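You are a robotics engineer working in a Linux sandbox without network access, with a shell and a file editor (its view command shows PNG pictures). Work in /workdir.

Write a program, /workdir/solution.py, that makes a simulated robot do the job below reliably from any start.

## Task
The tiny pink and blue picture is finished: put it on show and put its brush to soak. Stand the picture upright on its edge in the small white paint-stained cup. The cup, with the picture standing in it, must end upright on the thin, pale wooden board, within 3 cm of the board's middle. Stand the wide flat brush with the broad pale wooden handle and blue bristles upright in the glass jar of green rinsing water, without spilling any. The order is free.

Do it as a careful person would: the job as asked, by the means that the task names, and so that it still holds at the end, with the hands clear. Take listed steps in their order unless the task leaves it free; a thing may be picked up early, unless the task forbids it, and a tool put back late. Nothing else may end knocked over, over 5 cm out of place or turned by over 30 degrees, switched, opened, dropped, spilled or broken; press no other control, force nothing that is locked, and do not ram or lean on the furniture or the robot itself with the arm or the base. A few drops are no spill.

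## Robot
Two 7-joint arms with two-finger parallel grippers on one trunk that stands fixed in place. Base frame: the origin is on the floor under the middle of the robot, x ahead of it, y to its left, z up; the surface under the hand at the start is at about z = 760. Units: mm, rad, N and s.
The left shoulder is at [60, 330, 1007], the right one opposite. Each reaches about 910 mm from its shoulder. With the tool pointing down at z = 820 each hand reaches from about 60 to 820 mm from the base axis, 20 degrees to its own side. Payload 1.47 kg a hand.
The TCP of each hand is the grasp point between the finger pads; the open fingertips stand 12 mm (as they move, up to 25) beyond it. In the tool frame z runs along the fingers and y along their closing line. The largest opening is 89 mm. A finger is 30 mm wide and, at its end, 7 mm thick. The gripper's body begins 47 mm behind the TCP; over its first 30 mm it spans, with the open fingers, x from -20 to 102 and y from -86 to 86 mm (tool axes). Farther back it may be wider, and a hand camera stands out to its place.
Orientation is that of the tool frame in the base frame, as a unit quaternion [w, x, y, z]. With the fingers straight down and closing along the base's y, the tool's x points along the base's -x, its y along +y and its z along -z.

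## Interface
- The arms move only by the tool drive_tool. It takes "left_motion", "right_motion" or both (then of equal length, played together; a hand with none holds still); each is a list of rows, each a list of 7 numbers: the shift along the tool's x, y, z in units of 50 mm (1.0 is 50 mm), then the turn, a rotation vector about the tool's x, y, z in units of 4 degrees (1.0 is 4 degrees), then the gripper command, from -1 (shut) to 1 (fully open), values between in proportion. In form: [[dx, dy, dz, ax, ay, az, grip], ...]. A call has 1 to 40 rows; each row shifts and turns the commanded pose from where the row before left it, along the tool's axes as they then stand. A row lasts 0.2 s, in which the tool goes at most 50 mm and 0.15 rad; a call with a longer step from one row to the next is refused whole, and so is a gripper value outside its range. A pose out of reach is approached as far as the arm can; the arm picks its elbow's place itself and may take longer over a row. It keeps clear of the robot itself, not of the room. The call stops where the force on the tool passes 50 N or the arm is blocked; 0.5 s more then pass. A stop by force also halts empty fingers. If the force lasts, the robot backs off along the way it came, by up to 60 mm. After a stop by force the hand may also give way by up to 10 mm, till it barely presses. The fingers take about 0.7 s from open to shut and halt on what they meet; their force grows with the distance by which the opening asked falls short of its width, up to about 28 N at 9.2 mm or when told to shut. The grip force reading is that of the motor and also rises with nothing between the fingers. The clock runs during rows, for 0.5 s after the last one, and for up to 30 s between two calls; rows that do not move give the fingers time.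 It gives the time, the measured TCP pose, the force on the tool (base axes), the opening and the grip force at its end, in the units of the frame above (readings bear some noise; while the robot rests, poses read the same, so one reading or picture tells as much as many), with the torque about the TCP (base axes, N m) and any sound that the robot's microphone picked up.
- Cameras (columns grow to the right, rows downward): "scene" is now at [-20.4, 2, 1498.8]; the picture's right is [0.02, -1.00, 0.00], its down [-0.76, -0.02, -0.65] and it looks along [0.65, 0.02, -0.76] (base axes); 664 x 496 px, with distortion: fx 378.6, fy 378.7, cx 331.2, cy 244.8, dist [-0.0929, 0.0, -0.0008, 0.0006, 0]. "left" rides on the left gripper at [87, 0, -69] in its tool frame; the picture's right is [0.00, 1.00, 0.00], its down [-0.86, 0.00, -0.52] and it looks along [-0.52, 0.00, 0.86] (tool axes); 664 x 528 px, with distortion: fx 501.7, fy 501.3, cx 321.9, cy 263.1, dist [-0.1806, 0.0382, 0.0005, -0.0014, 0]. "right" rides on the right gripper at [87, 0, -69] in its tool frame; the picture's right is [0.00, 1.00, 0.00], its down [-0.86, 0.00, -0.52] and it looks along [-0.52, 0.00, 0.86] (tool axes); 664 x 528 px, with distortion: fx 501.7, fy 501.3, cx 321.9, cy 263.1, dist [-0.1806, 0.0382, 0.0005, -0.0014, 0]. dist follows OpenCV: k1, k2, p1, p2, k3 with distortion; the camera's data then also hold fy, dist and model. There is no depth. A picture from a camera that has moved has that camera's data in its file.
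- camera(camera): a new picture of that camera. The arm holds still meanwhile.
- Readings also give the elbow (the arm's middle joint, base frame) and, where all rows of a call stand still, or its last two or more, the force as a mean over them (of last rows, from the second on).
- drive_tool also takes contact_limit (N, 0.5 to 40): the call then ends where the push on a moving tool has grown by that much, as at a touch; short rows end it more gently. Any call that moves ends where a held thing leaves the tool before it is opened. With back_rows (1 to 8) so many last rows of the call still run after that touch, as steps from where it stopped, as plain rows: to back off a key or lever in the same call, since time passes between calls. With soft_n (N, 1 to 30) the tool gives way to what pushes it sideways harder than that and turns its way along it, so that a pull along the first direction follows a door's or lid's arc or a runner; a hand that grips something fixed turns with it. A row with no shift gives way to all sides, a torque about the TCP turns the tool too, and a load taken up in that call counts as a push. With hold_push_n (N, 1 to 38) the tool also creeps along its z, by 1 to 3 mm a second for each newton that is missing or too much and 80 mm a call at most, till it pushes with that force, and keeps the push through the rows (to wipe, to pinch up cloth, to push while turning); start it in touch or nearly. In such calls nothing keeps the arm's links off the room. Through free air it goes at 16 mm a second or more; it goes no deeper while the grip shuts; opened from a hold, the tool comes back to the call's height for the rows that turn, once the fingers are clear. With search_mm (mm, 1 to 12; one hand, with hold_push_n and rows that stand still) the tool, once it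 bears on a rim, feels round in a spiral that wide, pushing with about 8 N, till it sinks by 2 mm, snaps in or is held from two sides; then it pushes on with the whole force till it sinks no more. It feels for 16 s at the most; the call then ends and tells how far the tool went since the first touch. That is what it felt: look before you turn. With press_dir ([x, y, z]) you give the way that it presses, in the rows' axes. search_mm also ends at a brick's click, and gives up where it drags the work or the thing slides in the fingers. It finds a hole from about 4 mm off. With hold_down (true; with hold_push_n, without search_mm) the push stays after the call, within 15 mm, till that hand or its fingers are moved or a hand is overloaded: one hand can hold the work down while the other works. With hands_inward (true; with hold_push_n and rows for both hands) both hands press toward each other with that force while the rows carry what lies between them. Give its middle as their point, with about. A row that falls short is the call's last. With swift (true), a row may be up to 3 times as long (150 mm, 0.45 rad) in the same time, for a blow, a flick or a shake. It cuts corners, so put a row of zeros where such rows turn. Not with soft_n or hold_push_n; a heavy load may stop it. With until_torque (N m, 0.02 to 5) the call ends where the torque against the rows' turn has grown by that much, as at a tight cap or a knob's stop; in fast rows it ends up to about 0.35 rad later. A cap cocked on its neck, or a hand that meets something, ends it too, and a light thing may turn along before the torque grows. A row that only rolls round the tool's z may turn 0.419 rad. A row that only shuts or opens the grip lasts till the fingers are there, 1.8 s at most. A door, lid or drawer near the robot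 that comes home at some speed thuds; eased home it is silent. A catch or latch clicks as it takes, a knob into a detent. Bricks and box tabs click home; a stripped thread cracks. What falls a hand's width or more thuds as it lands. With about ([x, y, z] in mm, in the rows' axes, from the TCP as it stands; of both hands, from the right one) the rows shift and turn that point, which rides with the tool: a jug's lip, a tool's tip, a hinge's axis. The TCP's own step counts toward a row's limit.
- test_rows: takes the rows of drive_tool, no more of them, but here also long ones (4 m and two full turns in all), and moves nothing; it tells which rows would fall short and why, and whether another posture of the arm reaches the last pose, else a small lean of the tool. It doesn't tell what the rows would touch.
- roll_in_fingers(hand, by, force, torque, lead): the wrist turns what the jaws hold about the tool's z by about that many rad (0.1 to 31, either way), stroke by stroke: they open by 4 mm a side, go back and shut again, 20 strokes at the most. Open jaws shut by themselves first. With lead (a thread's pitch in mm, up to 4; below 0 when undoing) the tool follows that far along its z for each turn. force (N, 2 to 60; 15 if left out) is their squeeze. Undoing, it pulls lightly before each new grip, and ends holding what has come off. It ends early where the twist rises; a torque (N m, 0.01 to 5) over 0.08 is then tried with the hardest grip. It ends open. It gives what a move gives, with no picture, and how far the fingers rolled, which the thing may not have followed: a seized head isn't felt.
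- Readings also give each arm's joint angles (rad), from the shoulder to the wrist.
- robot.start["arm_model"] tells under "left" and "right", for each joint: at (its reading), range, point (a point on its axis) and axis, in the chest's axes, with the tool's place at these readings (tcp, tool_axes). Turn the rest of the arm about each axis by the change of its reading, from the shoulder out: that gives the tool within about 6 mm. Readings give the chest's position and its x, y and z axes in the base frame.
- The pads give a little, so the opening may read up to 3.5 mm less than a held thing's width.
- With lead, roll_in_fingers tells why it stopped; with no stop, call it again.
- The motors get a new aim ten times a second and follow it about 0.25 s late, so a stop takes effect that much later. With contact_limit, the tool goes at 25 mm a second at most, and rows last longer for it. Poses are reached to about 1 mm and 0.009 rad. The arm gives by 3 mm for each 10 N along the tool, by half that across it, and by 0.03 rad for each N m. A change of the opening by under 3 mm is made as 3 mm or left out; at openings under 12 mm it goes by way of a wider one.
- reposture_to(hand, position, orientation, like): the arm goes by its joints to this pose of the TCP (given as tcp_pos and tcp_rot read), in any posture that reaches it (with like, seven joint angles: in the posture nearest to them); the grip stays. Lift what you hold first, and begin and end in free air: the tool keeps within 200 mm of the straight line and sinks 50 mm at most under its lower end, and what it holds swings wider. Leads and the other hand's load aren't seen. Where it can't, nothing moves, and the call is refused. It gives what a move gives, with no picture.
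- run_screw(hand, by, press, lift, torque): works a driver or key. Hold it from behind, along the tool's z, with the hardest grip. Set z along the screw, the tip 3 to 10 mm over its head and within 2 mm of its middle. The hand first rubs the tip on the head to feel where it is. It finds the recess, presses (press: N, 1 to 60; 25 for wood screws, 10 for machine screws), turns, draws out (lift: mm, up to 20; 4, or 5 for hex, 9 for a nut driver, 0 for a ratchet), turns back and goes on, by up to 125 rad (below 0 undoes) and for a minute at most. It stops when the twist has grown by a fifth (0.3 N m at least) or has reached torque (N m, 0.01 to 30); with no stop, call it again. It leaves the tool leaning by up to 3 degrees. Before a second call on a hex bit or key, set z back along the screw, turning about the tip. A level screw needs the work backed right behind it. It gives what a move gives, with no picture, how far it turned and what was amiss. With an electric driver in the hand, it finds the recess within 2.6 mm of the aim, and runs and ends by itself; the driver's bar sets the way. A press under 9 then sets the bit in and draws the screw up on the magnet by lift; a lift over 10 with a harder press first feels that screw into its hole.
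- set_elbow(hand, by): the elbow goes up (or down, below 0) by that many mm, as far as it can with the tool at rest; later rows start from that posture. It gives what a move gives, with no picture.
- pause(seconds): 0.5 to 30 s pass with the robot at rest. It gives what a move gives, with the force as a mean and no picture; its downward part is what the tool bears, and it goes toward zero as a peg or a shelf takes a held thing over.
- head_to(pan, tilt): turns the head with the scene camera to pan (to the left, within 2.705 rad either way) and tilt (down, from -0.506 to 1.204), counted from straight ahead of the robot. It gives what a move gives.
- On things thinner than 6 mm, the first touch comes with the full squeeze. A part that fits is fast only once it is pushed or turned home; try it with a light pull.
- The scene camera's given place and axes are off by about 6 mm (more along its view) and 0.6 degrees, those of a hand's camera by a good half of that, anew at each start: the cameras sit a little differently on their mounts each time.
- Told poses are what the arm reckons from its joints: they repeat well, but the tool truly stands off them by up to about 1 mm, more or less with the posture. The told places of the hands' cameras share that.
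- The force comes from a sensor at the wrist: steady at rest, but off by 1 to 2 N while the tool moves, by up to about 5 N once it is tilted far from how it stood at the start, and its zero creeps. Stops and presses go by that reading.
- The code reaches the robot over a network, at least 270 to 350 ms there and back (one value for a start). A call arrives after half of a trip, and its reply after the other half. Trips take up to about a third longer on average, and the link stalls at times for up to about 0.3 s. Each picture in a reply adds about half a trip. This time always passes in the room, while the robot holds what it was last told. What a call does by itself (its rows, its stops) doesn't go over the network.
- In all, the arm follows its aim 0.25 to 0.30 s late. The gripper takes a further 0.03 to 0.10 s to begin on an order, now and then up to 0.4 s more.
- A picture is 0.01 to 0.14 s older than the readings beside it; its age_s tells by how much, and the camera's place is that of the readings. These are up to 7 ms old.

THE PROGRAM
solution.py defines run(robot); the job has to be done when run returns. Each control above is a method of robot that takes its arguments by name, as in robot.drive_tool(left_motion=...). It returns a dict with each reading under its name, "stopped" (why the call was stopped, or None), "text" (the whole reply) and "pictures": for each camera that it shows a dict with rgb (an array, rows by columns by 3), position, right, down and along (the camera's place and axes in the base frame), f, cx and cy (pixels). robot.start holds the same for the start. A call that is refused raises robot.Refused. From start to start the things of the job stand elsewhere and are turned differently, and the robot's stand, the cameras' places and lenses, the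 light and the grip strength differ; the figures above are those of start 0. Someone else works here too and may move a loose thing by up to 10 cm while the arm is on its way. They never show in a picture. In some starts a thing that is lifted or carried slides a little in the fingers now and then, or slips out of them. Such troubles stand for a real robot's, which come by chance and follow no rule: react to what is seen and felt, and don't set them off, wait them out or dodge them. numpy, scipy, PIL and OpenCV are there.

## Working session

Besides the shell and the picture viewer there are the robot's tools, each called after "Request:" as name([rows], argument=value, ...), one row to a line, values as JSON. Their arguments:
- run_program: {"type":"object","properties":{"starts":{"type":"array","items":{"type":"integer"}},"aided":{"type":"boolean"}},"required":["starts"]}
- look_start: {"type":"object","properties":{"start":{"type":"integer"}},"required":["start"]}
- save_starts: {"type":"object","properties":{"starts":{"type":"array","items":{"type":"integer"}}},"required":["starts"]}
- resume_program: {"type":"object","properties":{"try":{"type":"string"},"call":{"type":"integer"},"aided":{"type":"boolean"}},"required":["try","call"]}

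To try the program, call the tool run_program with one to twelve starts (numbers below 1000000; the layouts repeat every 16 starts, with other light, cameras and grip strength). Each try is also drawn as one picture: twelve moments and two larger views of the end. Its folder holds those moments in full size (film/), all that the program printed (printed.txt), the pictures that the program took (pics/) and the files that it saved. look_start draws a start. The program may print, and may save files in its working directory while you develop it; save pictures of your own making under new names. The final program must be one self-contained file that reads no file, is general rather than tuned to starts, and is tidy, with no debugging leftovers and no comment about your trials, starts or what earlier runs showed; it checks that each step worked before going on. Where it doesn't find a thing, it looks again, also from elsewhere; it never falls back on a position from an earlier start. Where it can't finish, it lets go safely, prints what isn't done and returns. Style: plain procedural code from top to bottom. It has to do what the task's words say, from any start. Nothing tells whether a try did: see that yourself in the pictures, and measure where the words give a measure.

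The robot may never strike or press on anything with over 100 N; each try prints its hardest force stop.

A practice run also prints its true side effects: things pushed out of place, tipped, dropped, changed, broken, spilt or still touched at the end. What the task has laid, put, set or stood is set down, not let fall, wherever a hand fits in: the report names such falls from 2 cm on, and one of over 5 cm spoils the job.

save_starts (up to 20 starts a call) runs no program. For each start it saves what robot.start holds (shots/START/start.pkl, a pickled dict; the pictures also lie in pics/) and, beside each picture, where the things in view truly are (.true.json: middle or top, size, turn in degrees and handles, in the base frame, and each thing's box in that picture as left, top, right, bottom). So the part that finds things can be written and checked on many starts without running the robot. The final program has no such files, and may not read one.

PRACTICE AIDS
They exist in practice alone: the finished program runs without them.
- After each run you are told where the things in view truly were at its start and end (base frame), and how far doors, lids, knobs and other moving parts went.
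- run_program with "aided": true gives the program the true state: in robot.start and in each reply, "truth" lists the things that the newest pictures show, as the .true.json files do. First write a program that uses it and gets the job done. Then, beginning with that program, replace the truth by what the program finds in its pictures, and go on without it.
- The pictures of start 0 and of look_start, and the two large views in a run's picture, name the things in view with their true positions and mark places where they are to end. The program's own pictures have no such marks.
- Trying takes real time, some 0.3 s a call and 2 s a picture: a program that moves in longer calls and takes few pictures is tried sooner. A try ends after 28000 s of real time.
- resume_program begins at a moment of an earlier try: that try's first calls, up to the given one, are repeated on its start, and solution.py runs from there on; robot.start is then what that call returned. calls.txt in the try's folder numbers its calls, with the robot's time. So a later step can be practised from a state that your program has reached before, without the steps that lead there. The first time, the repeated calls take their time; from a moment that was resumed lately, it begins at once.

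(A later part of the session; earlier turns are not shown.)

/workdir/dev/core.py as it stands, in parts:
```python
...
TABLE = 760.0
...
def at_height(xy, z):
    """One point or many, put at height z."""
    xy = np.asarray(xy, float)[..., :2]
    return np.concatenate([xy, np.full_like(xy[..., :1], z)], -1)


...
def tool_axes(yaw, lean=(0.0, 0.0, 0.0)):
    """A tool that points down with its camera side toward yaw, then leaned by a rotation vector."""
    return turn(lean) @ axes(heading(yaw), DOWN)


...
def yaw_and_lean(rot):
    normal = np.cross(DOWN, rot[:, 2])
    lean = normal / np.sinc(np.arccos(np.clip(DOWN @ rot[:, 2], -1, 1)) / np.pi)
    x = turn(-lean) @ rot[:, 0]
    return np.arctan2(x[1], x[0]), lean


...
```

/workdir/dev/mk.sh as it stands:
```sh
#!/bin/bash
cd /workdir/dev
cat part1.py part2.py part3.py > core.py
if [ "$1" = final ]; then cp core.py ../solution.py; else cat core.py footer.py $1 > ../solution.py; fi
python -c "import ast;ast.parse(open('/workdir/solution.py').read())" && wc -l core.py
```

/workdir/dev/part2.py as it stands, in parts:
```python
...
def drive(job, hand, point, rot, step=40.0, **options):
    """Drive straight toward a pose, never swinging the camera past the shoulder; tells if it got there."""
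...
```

```bash
cd /workdir; cat dev/part3.py
```

```text
# ---------------------------------------------------------------- steps

def move_cup(job):
    """Carry the cup to the middle of the board and set it down."""
    need(job, "jar")
    planned = job.at["cup"]
    hand, swing, via = plan_cup(job)

    def rot_at(point):
        return tool_axes(bearing(hand, point) + swing)

    job.opening[hand] = CUP_OPENING
    close_look(job, hand, "board", job.at["board"], rot_at(job.at["board"]))
    cup = close_look(job, hand, "cup", planned, rot_at(planned))
    check_unmoved("cup", cup, planned, 25)
    rim, rot = resting_height(job, "cup", cup), rot_at(cup)
    move(job, hand, at_height(cup, rim + 80), rot)
    feel(job, hand, at_height(cup, rim + 24), rot, 5, 3)
    cup = confirm(job, hand, "cup")
    feel(job, hand, at_height(cup, rim - 2), rot, 4, 3)
    grip(job, hand, "cup", CUP_WIDTH, CUP_SQUEEZE)

    job.load = SimpleNamespace(name="cup", hand=hand, origin=job.aim[hand], way=[])
    for point in (cup, via, job.at["board"]):
        job.load.way.append((at_height(point, CUP_CARRY), rot_at(point)))
        move(job, hand, *job.load.way[-1], 15)
    board = confirm(job, hand, "board")
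    feel(job, hand, at_height(board, resting_height(job, "cup", board) - 6), rot_at(board), 1.5, 2.5, 25)
    release(job, hand, CUP_OPENING)
    job.load = None
    job.at["cup"] = np.r_[board[:2], resting_height(job, "cup", board), 0.0]
    rise(job, hand)


def right_cup(job):
    """Take the fallen cup by its rim, turn it upright in the air and set it down on the spot."""
    pose = find_fallen(job, "cup")
    point = at_height(pose[:3] + 19 * heading(pose[3]), resting_height(job, "fallen cup", pose) + 3)
    hand, lying, upright = plan_righting(job, point, pose[3])
    park(job, OTHER[hand])
    job.opening[hand] = 88.0
    move(job, hand, at_height(point, HOVER), lying)
    feel(job, hand, point - 60 * lying[:, 2], lying, 5, 3)
    feel(job, hand, point, lying, 4, 3)
    grip(job, hand, "cup", CUP_WIDTH, CUP_SQUEEZE)

    above = point + (0, 0, 110)
    job.load = SimpleNamespace(name="cup", hand=hand, origin=job.aim[hand], way=[(above, lying)])
    move(job, hand, above, lying, 15)
    move(job, hand, above, upright)
    feel(job, hand, at_height(point, resting_height(job, "cup", point) - 18), upright, 2, 2.5, 30)
    release(job, hand, 88.0)
    job.load = None
    back_off(job, hand, 70)


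def tip_over(job, name):
    """Nudge a flat thing that stands on its edge over, toward the side with more room."""
    pose, flat = find_fallen(job, name), FLAT[name]
    hand, top = nearer_hand(pose), resting_height(job, "fallen " + name, pose)
    park(job, OTHER[hand])
    job.opening[hand] = opening = 12.0
    point = at_height(pose, top - 0.3 * flat["width"] + fingertip(opening))
    rot = tool_axes(same_axis(pose[3], bearing(hand, pose)))
    edge = at_height(pose, top - flat["width"]) + np.outer(np.linspace(-0.5, 0.5, 5), flat["length"] * rot[:, 0])

    def merit(push):
        swept = np.vstack([point - 26 * push + hand_shape(opening) @ rot.T, edge + (flat["width"] + 10) * push])
        return clearance(job, swept, []) - 0.1 * apart(point + 30 * push, MIDDLE)

    push = max(rot[:, 1], -rot[:, 1], key=merit)
    move(job, hand, at_height(point - 26 * push, HOVER), rot)
    feel(job, hand, point - 26 * push, rot, 5, 3)
    feel(job, hand, point, rot, 2, 3)
    rise(job, hand)


def pick_flat(job, name):
    """Pinch a flat thing by its long edges with the fingertips just off the table, and lift it."""
    planned, width = job.at[name], FLAT[name]["width"]
    plan = plan_flat(job, name)
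    hand = plan.hand
    job.opening[hand] = opening = width + 16
    pose = close_look(job, hand, name, planned, tool_axes(flat_grip(planned, plan)[1]))
    check_unmoved(name, pose, planned, 25)
    point, yaw = flat_grip(pose, plan)
    ground = resting_height(job, name, pose) - LOOKS[name]["top"]
    move(job, hand, at_height(point, HOVER - 30), tool_axes(yaw))
    move(job, hand, at_height(point, ground + 70), tool_axes(yaw), 20)
    point, yaw = flat_grip(confirm(job, hand, name), plan)
    rot = tool_axes(yaw)
    feel(job, hand, at_height(point, ground + 36), rot, 5, 3)
    if not feel(job, hand, at_height(point, ground + fingertip(opening) - 4), rot, 1.5, 2.5, 20):
        raise Setback(f"the fingers did not meet the table beside the {name}")
    move(job, hand, at_height(point, job.aim[hand][0][2] + fingertip(width) - fingertip(opening) + 0.3), rot)
    grip(job, hand, name, width)

    del job.at[name]
    job.load = SimpleNamespace(name=name, hand=hand, origin=job.aim[hand], way=[(at_height(point, HOVER), rot)],
                               plan=plan, handover=plan_handover(job, point))
    move(job, hand, *job.load.way[0], 15)


def hand_over(job, giver):
    """Pass the flat thing on. The hand that picked it up holds it by its edges, tilted by 45 degrees;
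    the other comes along it from above and holds its upper end by the faces."""
    name, plan, first, taker = job.load.name, job.load.plan, job.load.hand, OTHER[giver]
    flat = FLAT[name]
    along, across = np.array([[0, SIDE[first], -1], [0, -SIDE[first], -1]]) / np.sqrt(2)
    by_edges = job.load.handover + (0, 20 * SIDE[first], 0)
    by_faces = (by_edges + (fingertip(flat["width"]) + 0.3 - flat["thick"] / 2) * across
                + (flat["overlap"] - fingertip(0) - flat["length"] / 2 - plan.offset) * along)
    if taker == first:  # with no table in the way, the fingertips can reach well past the thin edges
        by_edges += 6 * across
    holds = {first: (by_edges, axes(-along if plan.camera_up else along, across), flat["width"]),
             OTHER[first]: (by_faces, axes(heading(0), along), flat["thick"])}

    move(job, giver, *holds[giver][:2], 20)
    point, rot, width = holds[taker]
    job.opening[taker] = width + 26
    move(job, taker, point - 60 * rot[:, 2], rot)
    feel(job, taker, point, rot, 5, 3)
    grip(job, taker, name, width)
    release(job, giver, holds[giver][2] + 20)
    back_off(job, giver, 70)
    park(job, giver)


def lower_into(job, hand, name):
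    """Lower the thing that hangs from a hand into its vessel until it stands on the floor, and let go."""
    flat, vessel = FLAT[name], GOALS[name]
    length = flat["length"] - flat["overlap"] + fingertip(0)
    height = hanging_height(job, name)
    outward = bearing(hand, job.at[vessel])
    rot = tool_axes(outward - SIDE[hand] * np.pi / 2, lean_toward(outward, flat["lean"]))
    pose = close_look(job, hand, vessel, job.at[vessel], rot, height)
    rim, floor = (resting_height(job, vessel, pose) + VESSELS[vessel][level] for level in ("rim", "floor"))

    def tip_at(point, z):
        return at_height(point, z) - length * rot[:, 2]

    move(job, hand, tip_at(pose, height - length), rot, 20)
    feel(job, hand, tip_at(pose, rim + 18), rot, 5, 3)
    pose = confirm(job, hand, vessel, height)
    move(job, hand, tip_at(pose, rim + 18), rot)
    feel(job, hand, tip_at(pose, rim - 12), rot, 4, 2.5)
    confirm(job, hand, vessel, height)
    foot = pose[:3] - 45 * flat["lean"] * heading(outward)
    if not feel(job, hand, tip_at(foot, floor - 12), rot, 1.5, 1.5, rim - floor - 10):
        raise Setback(f"the {name} did not meet the floor of the {vessel}")
    release(job, hand, 16)
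    job.load = None
    job.stood.add(name)
    job.robot.pause(seconds=2)  # it settles between the open fingers
    back_off(job, hand, 50)


def place(job, name):
    if name == "cup":
        (move_cup if name in job.at else right_cup)(job)
    elif name not in job.at:
        tip_over(job, name)
    else:
        need(job, GOALS[name])
        pick_flat(job, name)
        hand_over(job, job.load.hand)
        try:
            lower_into(job, OTHER[job.load.hand], name)
        except Moved:
            lower_into(job, OTHER[job.load.hand], name)


def holds_something(job, hand):
    return job.opening[hand] in (0, CUP_SQUEEZE) and job.readings[hand + "_width"] > job.opening[hand] + 2


def put_back(job):
    """Set the load down where it was picked up."""
    hand = job.load.hand
    if holds_something(job, OTHER[hand]):
        rise(job, OTHER[hand], hanging_height(job, job.load.name))
        hand_over(job, OTHER[hand])
    elif holds_something(job, hand):
        park(job, OTHER[hand])
    else:
        return
    for point, rot in reversed(job.load.way):
        move(job, hand, point, rot, 15)
    point, rot = job.load.origin
    feel(job, hand, point + (0, 0, 15), rot, 5, 3, 15)
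    feel(job, hand, point - (0, 0, 4), rot, 1.5, 2.5, 35)
    release(job, hand, job.readings[hand + "_width"] + 16)


def let_go(job):
    """Empty the hands without dropping anything; failing all else, set the load down where it is."""
    try:
        if job.load:
            put_back(job)
    except (Setback, job.robot.Refused) as setback:
        print("Setback:", setback)
    job.load, job.grips = None, {}
    for hand in SIDE:
        if holds_something(job, hand):
            point, rot = job.aim[hand]
            drive(job, hand, at_height(point, TABLE + 15), rot, 3, contact_limit=2.5)
            release(job, hand, job.readings[hand + "_width"] + 16)


# ---------------------------------------------------------------- checks

def cup_on_board(job):
    need(job, "board")
    if "cup" not in job.at or apart(job.at["cup"], job.at["board"]) > 45:
        return False
    hand = nearer_hand(job.at["board"])
    rot = tool_axes(bearing(hand, job.at["board"]))
    cup, board = (close_look(job, hand, name, job.at[name], rot) for name in ("cup", "board"))
    return apart(cup, board) < 18


def stands_inside(job, name):
    """Tell if, from any side, the tile's blue shows in the cup's mouth or the brush's handle against the water."""
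    vessel, colour = GOALS[name], LOOKS[name]["patches"][0][0]
    if name not in job.at:
        need(job, vessel)
        hand = nearer_hand(job.at[vessel])
        for swing in (0.0, 1.0, -1.0, -2.4):
            rot = tool_axes(bearing(hand, job.at[vessel]) + SIDE[hand] * swing)
            pic = view_from(job, hand, job.at[vessel][:3] + 30 * rot[:, 0], rot, 985)
            pose = spot(job, pic, vessel, job.at[vessel], 40)
            if pose is not None:
                disc = np.array([[r * heading(a) for r in range(2, 29)] for a in np.radians(range(0, 360, 4))])
                if np.mean(sample(pic, colour, pose[:3] + disc) > 0.7) > 0.02:
                    job.stood.add(name)
                    return True
    job.stood.discard(name)
    return False


def achieve(job, name):
    """Look whether a thing is where it belongs, and take it there until it is; tells if it is."""
    while True:
        try:
            survey(job)
            if cup_on_board(job) if name == "cup" else stands_inside(job, name):
                return True
            if job.tries[name] >= TRIES:
                return False
            job.tries[name] += 1
            place(job, name)
        except (Setback, job.robot.Refused) as setback:
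            print("Setback:", setback)
            let_go(job)
            job.setbacks[name] += 1
            if job.setbacks[name] > TRIES:
                return False


def run(robot):
    job = SimpleNamespace(
        robot=robot, readings=robot.start, opening=dict.fromkeys(SIDE, 88.0),
        camera_shift={},  # per hand: where its camera truly sits, from its given place
        grips={},         # per hand: what it grips, and at what width
        load=None,        # the thing on its way: who picked it up, where, and the way back there
        at={},            # the poses of the resting things, as a hand's camera last saw them
        stood=set(),      # the things that stand in their vessel
        tries=Counter(), setbacks=Counter(), misses=Counter())
    job.gains = {camera: white_balance(pic) for camera, pic in robot.start["pictures"].items()}
    job.aim = {hand: measured(job, hand) for hand in SIDE}
    robot.head_to(pan=0.0, tilt=0.95)

    # A later step may undo an earlier one, so go round until a whole round has had nothing to do.
    tries_before = None
    while tries_before != job.tries:
        tries_before = dict(job.tries)
        undone = [name for name in GOALS if not achieve(job, name)]

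    for hand in SIDE:
        park(job, hand)
    for name in undone:
        print(f"Not done: the {name} does not stand {'on' if name == 'cup' else 'in'} the {GOALS[name]}.")
    if not undone:
        print("Done: the picture stands in the cup on the board, and the brush in the jar.")
```

```bash
cd /workdir; cat dev/footer.py; ls runs/032_start127; grep -n "right_cup\|Setback\|put_back\|let_go" runs/032_start127/log.txt | tail -60; cat runs/032_start127/printed.txt | tail -20
```

```text
# ================= development harness =================
import json as _json, traceback as _tb, sys as _sys
_LOG = open('log.txt', 'w'); _PICS = []
_N = {'tile':'acrylic picture tile','cup':'white mixing cup','board':'birch plaque','brush':'flat wash brush','jar':'rinsing jar'}
_T = {}; _calls = [0]; _print = print
def _log(*a): _LOG.write(' '.join(map(str, a)) + '\n'); _LOG.flush()
def print(*a): _log('!!', *a); _print(*a)
def _r(a, n=1): return np.round(np.asarray(a, float), n).tolist()
def _stack():
    f = _sys._getframe(2); out = []
    while f and f.f_code.co_name != '_run':
        if not f.f_code.co_name.startswith(('_', '<')) and f.f_code.co_name not in ('achieve', 'place', 'drive', 'look', 'run', 'view_from'): out.append(f.f_code.co_name)
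        f = f.f_back
    return '/'.join(out[::-1])
def _truth(r):
    T = {k: t for k, n in _N.items() for t in (r.get('truth') or []) if t['name'] == n}
    for k, t in T.items():
        o = _T.get(k)
        if o is None or np.linalg.norm(np.subtract(o['centre'], t['centre'])) > 1.5 or o.get('tilt') != t.get('tilt'):
            _log('      truth', k, t['centre'], 'tilt', t.get('tilt'), 'yaw', t.get('yaw'))
        _T[k] = t
    return T
class _Proxy:
    def __init__(s, robot): s.r = robot; s.start = robot.start; s.Refused = robot.Refused; s.last = robot.start
    def pause(s, **k): _calls[0] += 1; return s.r.pause(**k)
    def head_to(s, **k): _calls[0] += 1; return s.r.head_to(**k)
    def reposture_to(s, **k):
        h = k['hand']; _calls[0] += 1
        try: r = s.last = s.r.reposture_to(**k)
        except s.Refused as e: _log('REFUSED reposture', e); raise
        _log(_calls[0], r['clock'], 'REPOSTURE', h, r[h + '_tcp_pos'], r[h + '_joint angles'], 'E', _r(r[h + '_elbow'], 0), r['stopped'] or '')
        return r
    def drive_tool(s, **k):
        r = s.last = s.r.drive_tool(**k); _calls[0] += 1
        h = 'left' if 'left_motion' in k else 'right'
        st = r['stopped'] or ''
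        if 'changed by as much' in st: st = 'TOUCH'
        _log(_calls[0], r['clock'], _stack(), h[0].upper(), r[h + '_tcp_pos'], 'w', r[h + '_width'], r[h + '_grip_force'], 'F', r[h + '_contact_force'], 'q7', r[h + '_joint angles'][6], 'E', _r(r[h + '_elbow'], 0), st, ('SOUND ' + str(r.get('sound'))) if r.get('sound') else '')
        return r
    def camera(s, camera):
        r = s.r.camera(camera=camera); _calls[0] += 1
        tag = _stack(); _log(_calls[0], '  PIC', len(_PICS), camera, tag)
        T = _truth(r)
        _PICS.append(dict(cam=camera, tag=tag, truth=T, tcp=[s.last.get(camera + '_tcp_pos'), s.last.get(camera + '_tcp_rot')], pos=_r(r['pictures'][camera]['position'])))
        r['pictures'][camera]['_i'] = len(_PICS) - 1
        _json.dump(_PICS, open('log.json', 'w'))
        return r
_matches = matches
def matches(job, pic, name, centre, span):
    m = _matches(job, pic, name, centre, span)
    score, pose = m[0] if m else (0, None)
    rec = _PICS[pic['_i']]; t = rec['truth'].get(name); e = ''
    if t and pose is not None: e = 'err %s' % _r(pose[:3] - [*t['centre'][:2], t['foot_top_z'][0] + LOOKS[name]['top']])
    _log('      ' + ('sfind' if rec['cam'] == 'scene' else 'find'), name, 'score %.2f' % score, None if pose is None else _r(pose[:3]) + [round(float(np.degrees(pose[3])))], e, ' '.join('next %.2f' % s for s, p in [x for x in m if apart(x[1], pose) > 6][:1]))
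    return m
_sample = sample
def sample(pic, channel, points, outside=0.0):
    v = _sample(pic, channel, points, outside)
    if _sys._getframe(1).f_code.co_name == 'stands_inside': _log('      share', channel, round(float(np.mean(v > 0.7)), 3))
    return v
def _logged(f):
    def _g(job, *a):
        r = f(job, *a); _log('      ' + f.__name__, a, r if r is not None else job.camera_shift); return r
    return _g
plan_cup, plan_flat, calibrate, plan_handover = map(_logged, (plan_cup, plan_flat, calibrate, plan_handover))
_core_run = run
def _run(robot):
    try: _core_run(_Proxy(robot))
    except Exception: _log(_tb.format_exc()); raise
run = _run
calls.txt
film
film.png
log.json
log.txt
pics
printed.txt
solution.py
107:!! Setback the right hand did not get hold of the cup
133:!! Setback the right hand did not get to [568. -15. 880.]
Setback the right hand did not get hold of the cup
Setback the right hand did not get to [568. -15. 880.]
Traceback (most recent call last):
  File "solution.py", line 1046, in _tipcup
    hand = nearer_hand(job.at['cup']); rot = tool_axes(bearing(hand, job.at['cup']) + 1.57 * SIDE[hand])
                       ~~~~~~^^^^^^^
KeyError: 'cup'
```

```bash
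cd /workdir; grep -n "right_cup\|Setback\|put_back\|let_go\|_tipcup" runs/032_start133/log.txt | tail -70; cat runs/032_start133/printed.txt | tail -20
```

```text
75:51   PIC 14 scene right_cup/find_fallen/look_over
77:52 143.5 right_cup/find_fallen/locate/close_look L [293.1, 216.5, 1019.5] w 88.8 0.1 F [1.0, 0.5, 0.3] q7 0.209 E [-124.0, 494.0, 1174.0]  
78:53   PIC 15 left right_cup/find_fallen/locate/close_look
80:54 147.6 right_cup/move/move L [336.9, 186.9, 954.6] w 88.8 0.1 F [0.2, 0.3, 0.0] q7 -0.108 E [72.0, 338.0, 1304.0]  
81:55 153.0 right_cup/feel L [358.0, 168.8, 845.4] w 88.8 0.1 F [0.0, -0.5, 0.0] q7 -0.141 E [125.0, 282.0, 1294.0]  
82:56 157.1 right_cup/feel L [337.9, 186.7, 791.0] w 88.8 0.0 F [-0.1, 0.5, -0.1] q7 -0.148 E [136.0, 273.0, 1289.0]  
83:57 159.1 right_cup/grip/set_fingers L [338.3, 186.2, 791.5] w 61.6 15.7 F [-0.7, 0.9, 3.5] q7 -0.148 E [135.0, 273.0, 1289.0]  
84:58 161.7 right_cup/move/move L [338.4, 185.7, 901.4] w 61.6 16.1 F [-0.1, -0.1, -0.2] q7 -0.119 E [88.0, 321.0, 1303.0]  
85:59   PIC 16 left right_cup/move
87:60 166.6 right_cup/move/move L [338.5, 186.0, 901.4] w 61.6 14.8 F [-1.8, 0.8, 0.0] q7 -2.32 E [62.0, 423.0, 1290.0]  
88:61   PIC 17 left right_cup/move
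90:62 176.0 right_cup/feel L [339.1, 186.2, 819.5] w 61.6 15.8 F [-1.6, 0.8, 0.1] q7 -2.831 E [157.0, 253.0, 1278.0]  
91:63 178.8 right_cup/feel L [338.5, 185.7, 804.2] w 61.6 15.5 F [-1.6, 0.2, 0.1] q7 -2.882 E [172.0, 239.0, 1268.0] TOUCH 
92:64 180.0 right_cup/release/set_fingers L [338.6, 185.8, 804.2] w 87.6 0.1 F [-1.6, 0.5, 0.3] q7 -2.882 E [172.0, 239.0, 1268.0]  
93:65 181.9 right_cup/back_off/move/move L [357.0, 242.1, 842.6] w 87.6 0.0 F [-1.6, 0.4, 0.1] q7 -2.841 E [170.0, 265.0, 1276.0]  
123:86   PIC 22 scene right_cup/find_fallen/look_over
125:87 246.0 right_cup/find_fallen/locate/close_look L [293.4, 218.6, 1019.4] w 88.0 0.2 F [0.4, 0.0, -0.1] q7 0.122 E [-141.0, 472.0, 1174.0]  
126:88   PIC 23 left right_cup/find_fallen/locate/close_look
128:89 250.2 right_cup/move/move L [337.0, 202.9, 954.7] w 88.4 0.0 F [-0.8, 0.4, -0.1] q7 0.813 E [19.0, 361.0, 1300.0]  
129:90 255.8 right_cup/feel L [355.9, 219.3, 846.5] w 88.4 0.0 F [-0.3, 0.4, -0.4] q7 0.62 E [87.0, 333.0, 1303.0]  
130:91 259.8 right_cup/feel L [335.9, 202.1, 791.2] w 88.4 0.1 F [-1.0, 0.2, 0.1] q7 0.557 E [113.0, 317.0, 1300.0]  
131:92 262.2 right_cup/grip/set_fingers L [336.0, 202.3, 791.5] w 62.0 14.8 F [-1.0, 0.6, 0.2] q7 0.557 E [113.0, 317.0, 1300.0]  
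132:93 264.7 right_cup/move/move L [335.9, 202.9, 901.9] w 62.0 14.6 F [-1.0, 0.4, -0.7] q7 0.763 E [39.0, 355.0, 1303.0]  
133:94   PIC 24 left right_cup/move
135:95 270.6 right_cup/move/move L [335.9, 201.9, 900.9] w 62.0 14.7 F [-0.9, 0.4, -0.3] q7 -2.379 E [54.0, 402.0, 1296.0]  
136:96   PIC 25 left right_cup/move
138:97 280.0 right_cup/feel L [336.4, 203.0, 820.0] w 62.0 15.2 F [-1.1, 0.3, -0.1] q7 -2.8 E [150.0, 294.0, 1288.0]  
139:98 282.6 right_cup/feel L [336.4, 202.6, 805.4] w 61.6 15.3 F [-1.5, 0.8, 0.1] q7 -2.857 E [167.0, 278.0, 1280.0] TOUCH 
140:99 283.9 right_cup/release/set_fingers L [336.3, 202.6, 805.4] w 87.6 0.0 F [-1.3, 0.4, 0.0] q7 -2.857 E [167.0, 278.0, 1280.0]  
141:100 285.8 right_cup/back_off/move/move L [351.6, 260.1, 844.0] w 87.6 0.1 F [-1.4, 0.5, -0.1] q7 -2.793 E [156.0, 305.0, 1288.0]  
172:122   PIC 30 scene right_cup/find_fallen/look_over
174:123 346.1 right_cup/find_fallen/locate/close_look L [314.0, 211.1, 1020.4] w 88.0 0.1 F [0.5, 0.2, 0.5] q7 0.213 E [-110.0, 484.0, 1196.0]  
175:124   PIC 31 left right_cup/find_fallen/locate/close_look
177:125 348.2 right_cup/find_fallen/locate/close_look L [268.9, 172.8, 1020.0] w 88.0 0.1 F [0.5, 0.3, -0.6] q7 0.349 E [-114.0, 495.0, 1183.0]  
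178:126   PIC 32 left right_cup/find_fallen/locate/close_look
180:127 353.4 right_cup/move/move L [347.7, 207.8, 954.2] w 88.0 0.1 F [-0.3, 0.4, -0.1] q7 1.485 E [-53.0, 377.0, 1278.0]  
181:128 358.9 right_cup/feel L [349.2, 232.9, 846.4] w 88.0 0.0 F [-0.1, -0.1, 0.0] q7 1.208 E [11.0, 363.0, 1299.0]  
182:129 362.9 right_cup/feel L [348.6, 206.6, 791.3] w 88.0 0.1 F [-0.5, 0.3, -0.1] q7 1.002 E [75.0, 338.0, 1304.0]  
183:130 364.9 right_cup/grip/set_fingers L [348.4, 206.7, 791.5] w 60.8 12.2 F [-0.8, 0.1, 0.1] q7 1.002 E [74.0, 338.0, 1304.0]  
184:131 367.4 right_cup/move/move L [347.0, 207.9, 900.8] w 60.8 12.3 F [-0.3, 0.2, -0.4] q7 1.396 E [-29.0, 374.0, 1288.0]  
185:132   PIC 33 left right_cup/move
187:133 374.3 right_cup/move/move L [346.9, 207.3, 900.6] w 60.8 12.4 F [-1.4, 0.3, -0.1] q7 -1.965 E [37.0, 531.0, 1225.0]  
188:134   PIC 34 left right_cup/move
190:135 383.7 right_cup/feel L [347.1, 207.0, 820.4] w 60.8 12.2 F [-1.4, 0.2, -0.2] q7 -2.115 E [94.0, 543.0, 1212.0]  
191:136 385.8 right_cup/feel L [346.9, 207.8, 811.0] w 60.8 12.5 F [-1.4, 0.4, 0.5] q7 -2.128 E [101.0, 546.0, 1208.0] TOUCH 
192:137 387.3 right_cup/release/set_fingers L [346.9, 207.8, 811.0] w 87.6 0.1 F [-1.0, 0.3, 0.2] q7 -2.128 E [101.0, 546.0, 1208.0]  
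193:138 389.3 right_cup/back_off/move/move L [360.5, 265.2, 849.1] w 88.0 0.0 F [-1.4, 0.0, 0.4] q7 -2.119 E [62.0, 540.0, 1218.0]  
223:159   PIC 39 scene right_cup/find_fallen/look_over
225:160 443.0 right_cup/find_fallen/locate/close_look L [300.3, 212.8, 1020.7] w 87.6 0.0 F [0.4, -0.2, -0.2] q7 0.171 E [-124.0, 482.0, 1185.0]  
226:161   PIC 40 left right_cup/find_fallen/locate/close_look
228:162 445.2 right_cup/find_fallen/locate/close_look L [255.7, 174.5, 1019.9] w 87.6 0.2 F [0.5, 0.3, -0.5] q7 0.309 E [-128.0, 495.0, 1168.0]  
229:163   PIC 41 left right_cup/find_fallen/locate/close_look
231:164 448.9 right_cup/move/move L [343.9, 175.6, 954.7] w 87.6 0.0 F [0.4, 0.0, 0.0] q7 -0.302 E [73.0, 329.0, 1304.0]  
232:165 454.3 right_cup/feel L [357.9, 154.9, 846.8] w 87.6 0.0 F [0.7, -0.1, 0.2] q7 -0.274 E [122.0, 281.0, 1294.0]  
233:166 458.5 right_cup/feel L [343.4, 176.4, 791.7] w 87.6 0.1 F [0.3, -0.5, 0.0] q7 -0.267 E [135.0, 271.0, 1289.0]  
234:167 460.5 right_cup/grip/set_fingers L [343.5, 176.4, 791.8] w 61.6 15.2 F [0.3, -0.4, 0.2] q7 -0.267 E [135.0, 271.0, 1289.0]  
235:168 463.0 right_cup/move/move L [344.0, 176.4, 901.0] w 61.6 15.5 F [0.5, 0.3, -0.4] q7 -0.291 E [87.0, 315.0, 1303.0]  
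236:169   PIC 42 left right_cup/move
238:170 467.5 right_cup/move/move L [343.3, 176.2, 900.9] w 61.6 15.2 F [-1.6, 0.3, -0.6] q7 -2.419 E [77.0, 378.0, 1300.0]  
239:171   PIC 43 left right_cup/move
241:172 476.9 right_cup/feel L [343.5, 176.9, 820.0] w 61.6 15.1 F [-1.5, 0.1, -0.3] q7 -2.789 E [158.0, 275.0, 1283.0]  
242:173 479.5 right_cup/feel L [343.3, 176.3, 806.0] w 61.6 15.4 F [-1.6, 0.2, 0.4] q7 -2.838 E [171.0, 262.0, 1275.0] TOUCH 
243:174 480.7 right_cup/release/set_fingers L [343.2, 177.5, 805.9] w 87.6 0.0 F [-1.6, 0.1, -0.1] q7 -2.84 E [171.0, 262.0, 1275.0]  
244:175 482.6 right_cup/back_off/move/move L [362.6, 232.3, 844.3] w 87.6 0.0 F [-1.2, 0.6, -0.2] q7 -2.784 E [165.0, 289.0, 1283.0]  
269:!! Setback the left hand was stopped early at [332. 187. 937.]
270:192 518.7 let_go L [333.4, 186.6, 931.3] w 61.6 15.6 F [1.1, -0.2, -0.2] q7 1.382 E [19.0, 614.0, 1086.0]  
271:193 520.5 let_go L [334.4, 184.5, 922.8] w 61.6 15.7 F [1.0, 0.1, 0.3] q7 1.421 E [-9.0, 594.0, 1126.0]  
272:194 521.8 let_go/release/set_fingers L [334.5, 184.5, 922.9] w 77.2 0.2 F [0.7, 0.2, 0.1] q7 1.421 E [-9.0, 594.0, 1126.0]  
Setback the left hand was stopped early at [332. 187. 937.]
```

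```bash
cd /workdir; sed -n 255,285p runs/032_start133/log.txt; echo ------; sed -n 60,150p runs/032_start127/log.txt | cut -c1-200
```

```text
      sfind brush score 1.00 [418.3, -159.9, 765.0, 351] err [9.3, -1.9, -1.0] 
      sfind tile score 0.91 [424.5, -29.3, 765.4, 101] err [10.5, -2.3, 1.4] 
      sfind jar score 0.78 [679.3, 195.8, 816.6, 0] err [13.3, -4.2, 0.6] 
182 499.8 close_look L [355.7, 197.1, 954.2] w 79.6 0.1 F [0.3, 0.3, -0.5] q7 1.52 E [-20.0, 377.0, 1290.0]  
183   PIC 46 left close_look
      find cup score 0.81 [343.2, 175.4, 820.2, 0] err [-0.8, 1.4, 0.2] 
184 501.6 move L [343.8, 175.5, 899.8] w 79.6 0.0 F [0.8, 0.3, -0.2] q7 1.571 E [-1.0, 365.0, 1296.0]  
185 505.8 feel L [343.4, 175.2, 817.5] w 79.6 0.0 F [0.3, -0.3, -0.4] q7 1.562 E [52.0, 335.0, 1305.0]  
186 507.8 grip/set_fingers L [343.3, 175.3, 818.6] w 61.6 15.6 F [0.3, -0.3, 0.0] q7 1.562 E [51.0, 335.0, 1304.0]  
187 509.5 move L [343.0, 175.7, 951.0] w 61.6 15.0 F [0.3, 0.0, -0.2] q7 1.574 E [-20.0, 377.0, 1290.0]  
188 512.1 move L [329.9, 189.6, 949.5] w 61.6 15.6 F [0.2, 0.0, -0.3] q7 0.431 E [-17.0, 420.0, 1280.0]  
189 514.5  L [330.3, 188.7, 949.7] w 61.6 15.3 F [1.1, -0.1, 0.1] q7 1.3 E [-29.0, 598.0, 1102.0]  
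190 516.0 feel L [331.3, 188.0, 941.2] w 61.6 15.3 F [0.9, 0.3, 0.1] q7 1.353 E [38.0, 623.0, 1054.0]  
191 517.2 feel L [332.4, 187.2, 937.2] w 61.6 14.8 F [0.9, 0.0, -0.1] q7 1.363 E [33.0, 621.0, 1065.0]  
!! Setback the left hand was stopped early at [332. 187. 937.]
192 518.7 let_go L [333.4, 186.6, 931.3] w 61.6 15.6 F [1.1, -0.2, -0.2] q7 1.382 E [19.0, 614.0, 1086.0]  
193 520.5 let_go L [334.4, 184.5, 922.8] w 61.6 15.7 F [1.0, 0.1, 0.3] q7 1.421 E [-9.0, 594.0, 1126.0]  
194 521.8 let_go/release/set_fingers L [334.5, 184.5, 922.9] w 77.2 0.2 F [0.7, 0.2, 0.1] q7 1.421 E [-9.0, 594.0, 1126.0]  
195 523.0 survey/look_over/park/rise L [334.2, 184.5, 954.2] w 77.2 0.0 F [1.0, 0.2, 0.1] q7 1.335 E [-9.0, 599.0, 1114.0]  
196 527.1 survey/look_over/park L [299.7, 519.1, 1020.9] w 77.2 0.1 F [0.6, 0.0, -0.4] q7 0.946 E [-86.0, 566.0, 1114.0]  
197 529.0 REPOSTURE left [299.8, 518.4, 1020.8] [0.176, -0.766, -0.616, 2.396, -0.421, 1.435, 0.442] E [-105.0, 390.0, 1248.0] 
198   PIC 47 scene survey/look_over
      truth cup [456.0, 140.0, 787.0] tilt 83 yaw 72.0
      sfind board score 1.00 [539.4, 42.4, 771.9, 78] err [9.4, -3.6, 2.9] next 0.13
      sfind cup score 0.00 None  
199 532.9 survey/locate/close_look L [365.2, 163.8, 1019.8] w 77.2 0.2 F [0.3, 0.1, -0.5] q7 0.106 E [10.0, 399.0, 1292.0]  
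200   PIC 48 left survey/locate/close_look
      find cup score 0.00 None  
201 534.7 survey/locate/close_look L [316.5, 127.4, 1019.3] w 77.2 0.1 F [0.3, -0.2, -0.4] q7 0.239 E [-4.0, 410.0, 1287.0]  
202   PIC 49 left survey/locate/close_look
      find cup score 0.11 [279.6, 91.8, 820.0, 0] err [-176.4, -48.2, 7.0] 
------
      find cup score 0.77 [542.2, -64.6, 822.0, 0] err [-0.8, 3.4, 2.0] next 0.21
      sfind brush score 1.00 [433.8, -11.4, 766.6, 252] err [0.8, 9.6, 0.6] 
40 73.0 survey/locate/close_look R [453.4, 4.5, 1019.0] w 89.0 0.1 F [-0.1, 0.1, -0.4] q7 -0.019 E [124.0, -267.0, 1291.0]  
41   PIC 16 right survey/locate/close_look
      find brush score 1.00 [430.5, -17.1, 766.2, 253] err [-2.5, 3.9, 0.2] 
42 77.3 survey/calibrate/park R [299.3, -520.2, 1020.8] w 89.0 0.0 F [0.0, 0.5, 0.2] q7 0.468 E [-109.0, -402.0, 1241.0]  
43 81.8 survey/calibrate L [437.4, 7.4, 956.5] w 89.0 0.0 F [0.3, -0.1, -0.3] q7 2.073 E [126.0, 282.0, 1293.0]  
44   PIC 17 left survey/calibrate
      find brush score 1.00 [433.7, -21.4, 759.6, 253] err [0.7, -0.4, -6.4] 
45 86.6 survey/calibrate L [449.0, -33.8, 956.8] w 89.0 0.1 F [0.6, 0.1, 0.1] q7 0.065 E [159.0, 267.0, 1281.0]  
46   PIC 18 left survey/calibrate
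      find brush score 1.00 [433.0, -21.7, 761.9, 253] err [0.0, -0.7, -4.1] 
47 91.9 survey/calibrate L [406.7, -25.0, 954.3] w 89.0 0.0 F [0.3, 0.1, 0.1] q7 -2.002 E [128.0, 284.0, 1293.0]  
48   PIC 19 left survey/calibrate
      find brush score 1.00 [433.1, -20.8, 761.7, 253] err [0.1, 0.2, -4.3] 
      calibrate ('left',) {'left': array([-0.05867351, -0.51096668, -4.92895551])}
49 98.7 survey/calibrate/park L [299.6, 519.8, 1018.7] w 89.0 0.2 F [0.4, 0.1, 0.2] q7 -0.054 E [-24.0, 240.0, 1278.0]  
50 100.8 REPOSTURE left [299.2, 519.3, 1018.5] [0.173, -0.784, -0.623, 2.41, -0.426, 1.419, 0.435] E [-109.0, 391.0, 1245.0] 
51 105.1 survey/calibrate R [434.1, -42.3, 953.9] w 89.0 0.1 F [-0.3, 0.0, 0.1] q7 2.061 E [107.0, -295.0, 1299.0]  
52   PIC 20 right survey/calibrate
      find brush score 1.00 [437.4, -20.9, 768.8, 253] err [4.4, 0.1, 2.8] 
53 109.8 survey/calibrate R [449.5, -1.4, 953.0] w 89.0 0.1 F [-0.1, 0.3, -0.3] q7 0.033 E [140.0, -278.0, 1289.0]  
54   PIC 21 right survey/calibrate
      find brush score 1.00 [431.1, -17.8, 765.6, 253] err [-1.9, 3.2, -0.4] 
55 115.1 survey/calibrate R [406.7, -8.2, 954.8] w 89.0 0.0 F [-0.2, 0.1, 0.0] q7 -2.039 E [106.0, -291.0, 1299.0]  
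56   PIC 22 right survey/calibrate
      find brush score 1.00 [432.5, -23.6, 766.7, 253] err [-0.5, -2.6, 0.7] 
      calibrate ('right',) {'left': array([-0.05867351, -0.51096668, -4.92895551]), 'right': array([-0.28828358,  3.54362209,  1.06541032])}
      sfind tile score 0.95 [342.1, -9.1, 765.5, 152] err [2.1, 9.9, 1.5] 
57 117.6 survey/locate/close_look/rise R [406.8, -8.7, 1019.9] w 89.0 0.1 F [-0.1, 0.0, -0.1] q7 -2.056 E [93.0, -296.0, 1301.0]  
58 121.3 survey/locate/close_look R [358.7, 9.6, 1019.9] w 89.0 0.1 F [0.1, 0.1, -0.1] q7 -0.042 E [68.0, -301.0, 1303.0]  
59   PIC 23 right survey/locate/close_look
      find tile score 0.61 [340.1, -18.7, 764.1, 151] err [0.1, 0.3, 0.1] 
      sfind jar score 0.73 [567.7, 159.6, 815.9, 0] err [1.7, 7.6, -0.1] next 0.12
60 125.8 survey/locate/close_look/park R [300.5, -520.0, 1020.5] w 89.0 0.1 F [-0.1, -0.1, 0.0] q7 0.175 E [-71.0, -306.0, 1273.0]  
61 127.4 REPOSTURE right [300.1, -520.2, 1020.0] [0.175, -0.778, -0.621, 2.403, -0.428, 1.422, 0.433] E [-108.0, -391.0, 1245.0] 
62 130.8 survey/locate/close_look L [592.5, 152.1, 1018.4] w 89.0 0.1 F [0.3, -0.5, -0.2] q7 -0.082 E [182.0, 263.0, 1270.0]  
63   PIC 24 left survey/locate/close_look
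      find jar score 0.58 [566.0, 151.6, 816.0, 0] err [0.0, -0.4, 0.0] next 0.13
64 134.7 close_look/park L [299.0, 519.2, 1019.2] w 89.0 0.0 F [-0.2, 0.2, 0.5] q7 0.447 E [-107.0, 391.0, 1246.0]  
65 139.0 close_look R [555.6, -87.7, 956.4] w 80.0 0.1 F [0.1, -0.2, -0.1] q7 1.504 E [176.0, -267.0, 1274.0]  
66   PIC 25 right close_look
      find cup score 0.94 [543.7, -68.2, 820.2, 0] err [0.7, -0.2, 0.2] 
67 140.9 move R [544.5, -68.4, 900.8] w 80.0 0.0 F [0.4, 0.1, 0.5] q7 1.532 E [183.0, -254.0, 1267.0]  
68 146.0 feel R [543.6, -67.2, 819.2] w 80.0 0.0 F [0.0, 0.1, -0.1] q7 1.525 E [208.0, -237.0, 1248.0]  
69 147.5 grip/set_fingers R [543.7, -67.5, 817.9] w 57.0 0.1 F [-0.3, -0.1, -0.2] q7 1.525 E [208.0, -237.0, 1248.0]  
70 148.8 grip/set_fingers R [543.6, -67.5, 817.9] w 80.0 0.0 F [-0.4, 0.0, 0.0] q7 1.525 E [208.0, -237.0, 1248.0]  
!! Setback the right hand did not get hold of the cup
71 151.1 survey/look_over/park/rise R [543.7, -68.2, 955.4] w 80.0 0.1 F [-0.4, 0.1, 0.2] q7 1.545 E [171.0, -262.0, 1275.0]  
72 154.7 survey/look_over/park R [300.6, -520.4, 1021.4] w 80.0 0.0 F [0.2, -0.2, -0.1] q7 0.435 E [-105.0, -392.0, 1247.0]  
73   PIC 26 scene survey/look_over
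      truth cup [599.0, -1.0, 790.0] tilt 0 yaw 125.0
      sfind board score 1.00 [371.7, 174.8, 773.3, 58] err [0.7, 6.8, 4.3] next 0.12
      sfind cup score 0.16 [559.2, -90.8, 820.3, 0] err [-39.8, -89.8, 0.3] 
      sfind brush score 1.00 [433.8, -11.5, 766.6, 253] err [0.8, 9.5, 0.6] 
      sfind tile score 0.94 [342.1, -9.1, 765.6, 152] err [2.1, 9.9, 1.6] 
      sfind jar score 0.88 [567.5, 160.0, 815.9, 0] err [1.5, 8.0, -0.1] next 0.14
74 159.7 close_look R [556.3, -90.7, 956.0] w 80.0 0.0 F [-0.2, -0.2, 0.0] q7 1.501 E [176.0, -267.0, 1274.0]  
75   PIC 27 right close_look
      find cup score 0.62 [599.4, -1.4, 820.4, 0] err [0.4, -0.4, 0.4] 
76 161.6 close_look R [551.7, -28.6, 955.5] w 80.0 0.0 F [0.3, -0.4, -0.1] q7 1.597 E [187.0, -241.0, 1261.0]  
77   PIC 28 right close_look
      find cup score 0.82 [598.9, -0.8, 820.1, 0] err [-0.1, 0.2, 0.1] 
78 163.6 move R [598.3, -1.3, 899.4] w 80.0 0.0 F [-0.2, 0.1, -0.6] q7 1.583 E [234.0, -211.0, 1217.0]  
79 168.7 feel R [598.9, 0.5, 818.3] w 80.0 0.1 F [0.0, 0.0, 0.1] q7 1.578 E [249.0, -199.0, 1196.0]  
80 170.7 grip/set_fingers R [598.9, 0.5, 818.8] w 61.4 12.7 F [-0.1, -0.1, 0.4] q7 1.578 E [249.0, -199.0, 1196.0]  
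81 173.2 move R [599.3, -0.5, 949.3] w 61.4 12.7 F [-0.1, 0.1, -0.1] q7 1.588 E [230.0, -214.0, 1222.0]  
82 175.1 move R [570.5, -79.6, 949.8] w 61.4 12.8 F [0.0, 0.0, -0.2] q7 1.946 E [186.0, -250.0, 1264.0]  
83 177.4  R [570.8, -79.9, 950.9] w 61.4 12.8 F [-0.3, -0.3, -0.1] q7 2.152 E [233.0, -130.0, 1145.0]  
84 183.4 feel R [570.2, -79.6, 833.0] w 61.4 12.7 F [-0.3, 0.1, -0.1] q7 2.285 E [243.0, -120.0, 1112.0] TOUCH 
85 185.0 release/set_fingers R [570.3, -79.7, 832.9] w 87.7 0.1 F [-0.5, 0.0, 0.1] q7 2.285 E [243.0, -120.0, 1112.0]  
86 187.0 back_off/move/move R [568.0, -29.1, 869.5] w 87.7 0.1 F [-0.2, -0.5, 0.1] q7 2.145 E [260.0, -111.0, 1029.0]  
87 188.1 back_off/move/move R [566.7, -27.9, 871.2] w 87.7 0.0 F [-0.2, -0.2, 0.0] q7 2.143 E [261.0, -111.0, 1028.0]  
!! Setback the right hand did not get to [568. -15. 880.]
88 189.4 survey/look_over/park/rise R [565.7, -28.6, 898.7] w 87.7 0.0 F [-0.5, 0.1, 0.1] q7 2.07 E [257.0, -109.0, 1040.0]  
89 193.6 survey/look_over/park R [297.7, -519.9, 1018.1] w 87.7 0.1 F [-0.3, 0.0, 0.1] q7 0.843 E [-108.0, -535.0, 1143.0]  
90 196.1 REPOSTURE right [297.9, -519.7, 1017.6] [0.166, -0.787, -0.623, 2.416, -0.424, 1.415, 0.435] E [-110.0, -390.0, 1244.0] 
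91   PIC 29 scene survey/look_over
      truth cup [572.0, -75.0, 787.0] tilt 83 yaw 160.0
      sfind board score 1.00 [371.6, 174.8, 773.5, 58] err [0.6, 6.8, 4.5] next 0.12
      sfind cup score 0.00 None  
92 200.8 survey/locate/close_look R [615.8, 8.0, 1022.2] w 87.7 0.1 F [0.4, -0.3, 0.3] q7 -0.063 E [251.0, -196.0, 1191.0]  
93   PIC 30 right survey/locate/close_look
      find cup score 0.13 [660.0, -119.3, 820.1, 0] err [88.0, -44.3, 14.1] next 0.10
94 202.7 survey/locate/close_look R [628.0, -48.5, 1020.2] w 87.7 0.0 F [-0.2, 0.4, 0.0] q7 -0.166 E [241.0, -220.0, 1216.0]  
95   PIC 31 right survey/locate/close_look
      find cup score 0.13 [587.4, -67.8, 820.0, 0] err [15.4, 7.2, 14.0] next 0.10
96 204.8 survey/locate/close_look R [571.0, 44.8, 1020.1] w 87.7 0.1 F [0.1, -0.2, -0.3] q7 0.023 E [220.0, -193.0, 1217.0]  
97   PIC 32 right survey/locate/close_look
      find cup score 0.00 None  
98 206.7 survey/locate/close_look R [572.9, -16.7, 1020.0] w 87.7 0.1 F [-0.3, 0.2, -0.1] q7 -0.061 E [200.0, -224.0, 1247.0]  
```

```bash
cd /workdir/dev; mkdir -p old/v32; cp part*.py old/v32/; python - <<'E'
s=open('part3.py').read()
old="""            point, rot = job.aim[hand]
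            drive(job, hand, at_height(point, TABLE + 15), rot, 3, contact_limit=2.5)
"""
new="""            point, rot = job.aim[hand]
            rot = tool_axes(yaw_and_lean(rot)[0])  # a leaning hand may not reach down to the table
            drive(job, hand, point, rot)
            drive(job, hand, at_height(point, TABLE + 15), rot, 3, contact_limit=2.5)
"""
assert old in s
open('part3.py','w').write(s.replace(old,new))
E
./mk.sh; cat summ.py
```

```text
959 core.py
import sys,re,glob,collections,numpy as np
S=collections.defaultdict(list)
for d in sorted(sum([glob.glob('/workdir/runs/'+a+'*') for a in sys.argv[1:] if a[0]!='-'],[])):
    L=open(d+'/log.txt').read().split('\n'); tag='';ev=[];n=0;pic=0;sh=[]
    for l in L:
        m=re.match(r'(\d+)   PIC (\d+) (\w+) (.*)',l)
        if m: tag=('scene ' if m[3]=='scene' else '')+'/'.join(m[4].split('/')[-2:]); pic=m[2]; n=m[1]
        m=re.match(r' +s?find (\w+) score ([\d.]+) (None|\[.*?\])( err \[(.*)\])?',l)
        if m:
            e=np.array(eval('['+m[5]+']')) if m[5] else None
            true=e is not None and np.hypot(*e[:2])<20
            S[('scene' if 'sfind' in l else tag,m[1],'true' if true else ('false' if e is not None else '?'))].append((float(m[2]),d.split('/')[-1]+':'+pic,np.hypot(*e[:2]) if true else 0))
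        if l.startswith('!!') or 'Error' in l: ev.append(f'[{n}/p{pic}] '+l[3:75])
        m=re.match(r' +share (\w+) (.*)',l)
        if m: sh.append(m[1][0]+m[2])
    print(d.split('/')[-1],'|',' '.join(sh),'|','; '.join(ev).replace('Setback: ','').replace('Done: the picture stands in the cup on the board, and the brush in the j','DONE'))
if '-s' in sys.argv:
  for k in sorted(S):
    v=sorted(S[k]); s=[x[0] for x in v]
    if k[2]=='false': print(k,len(v),'max',[(x[0],x[1]) for x in v[-2:]])
    else: print(k,len(v),'med %.2f'%np.median(s),'min',[(x[0],x[1]) for x in v[:2]],'maxerr %.1f'%max(x[2] for x in v))
```

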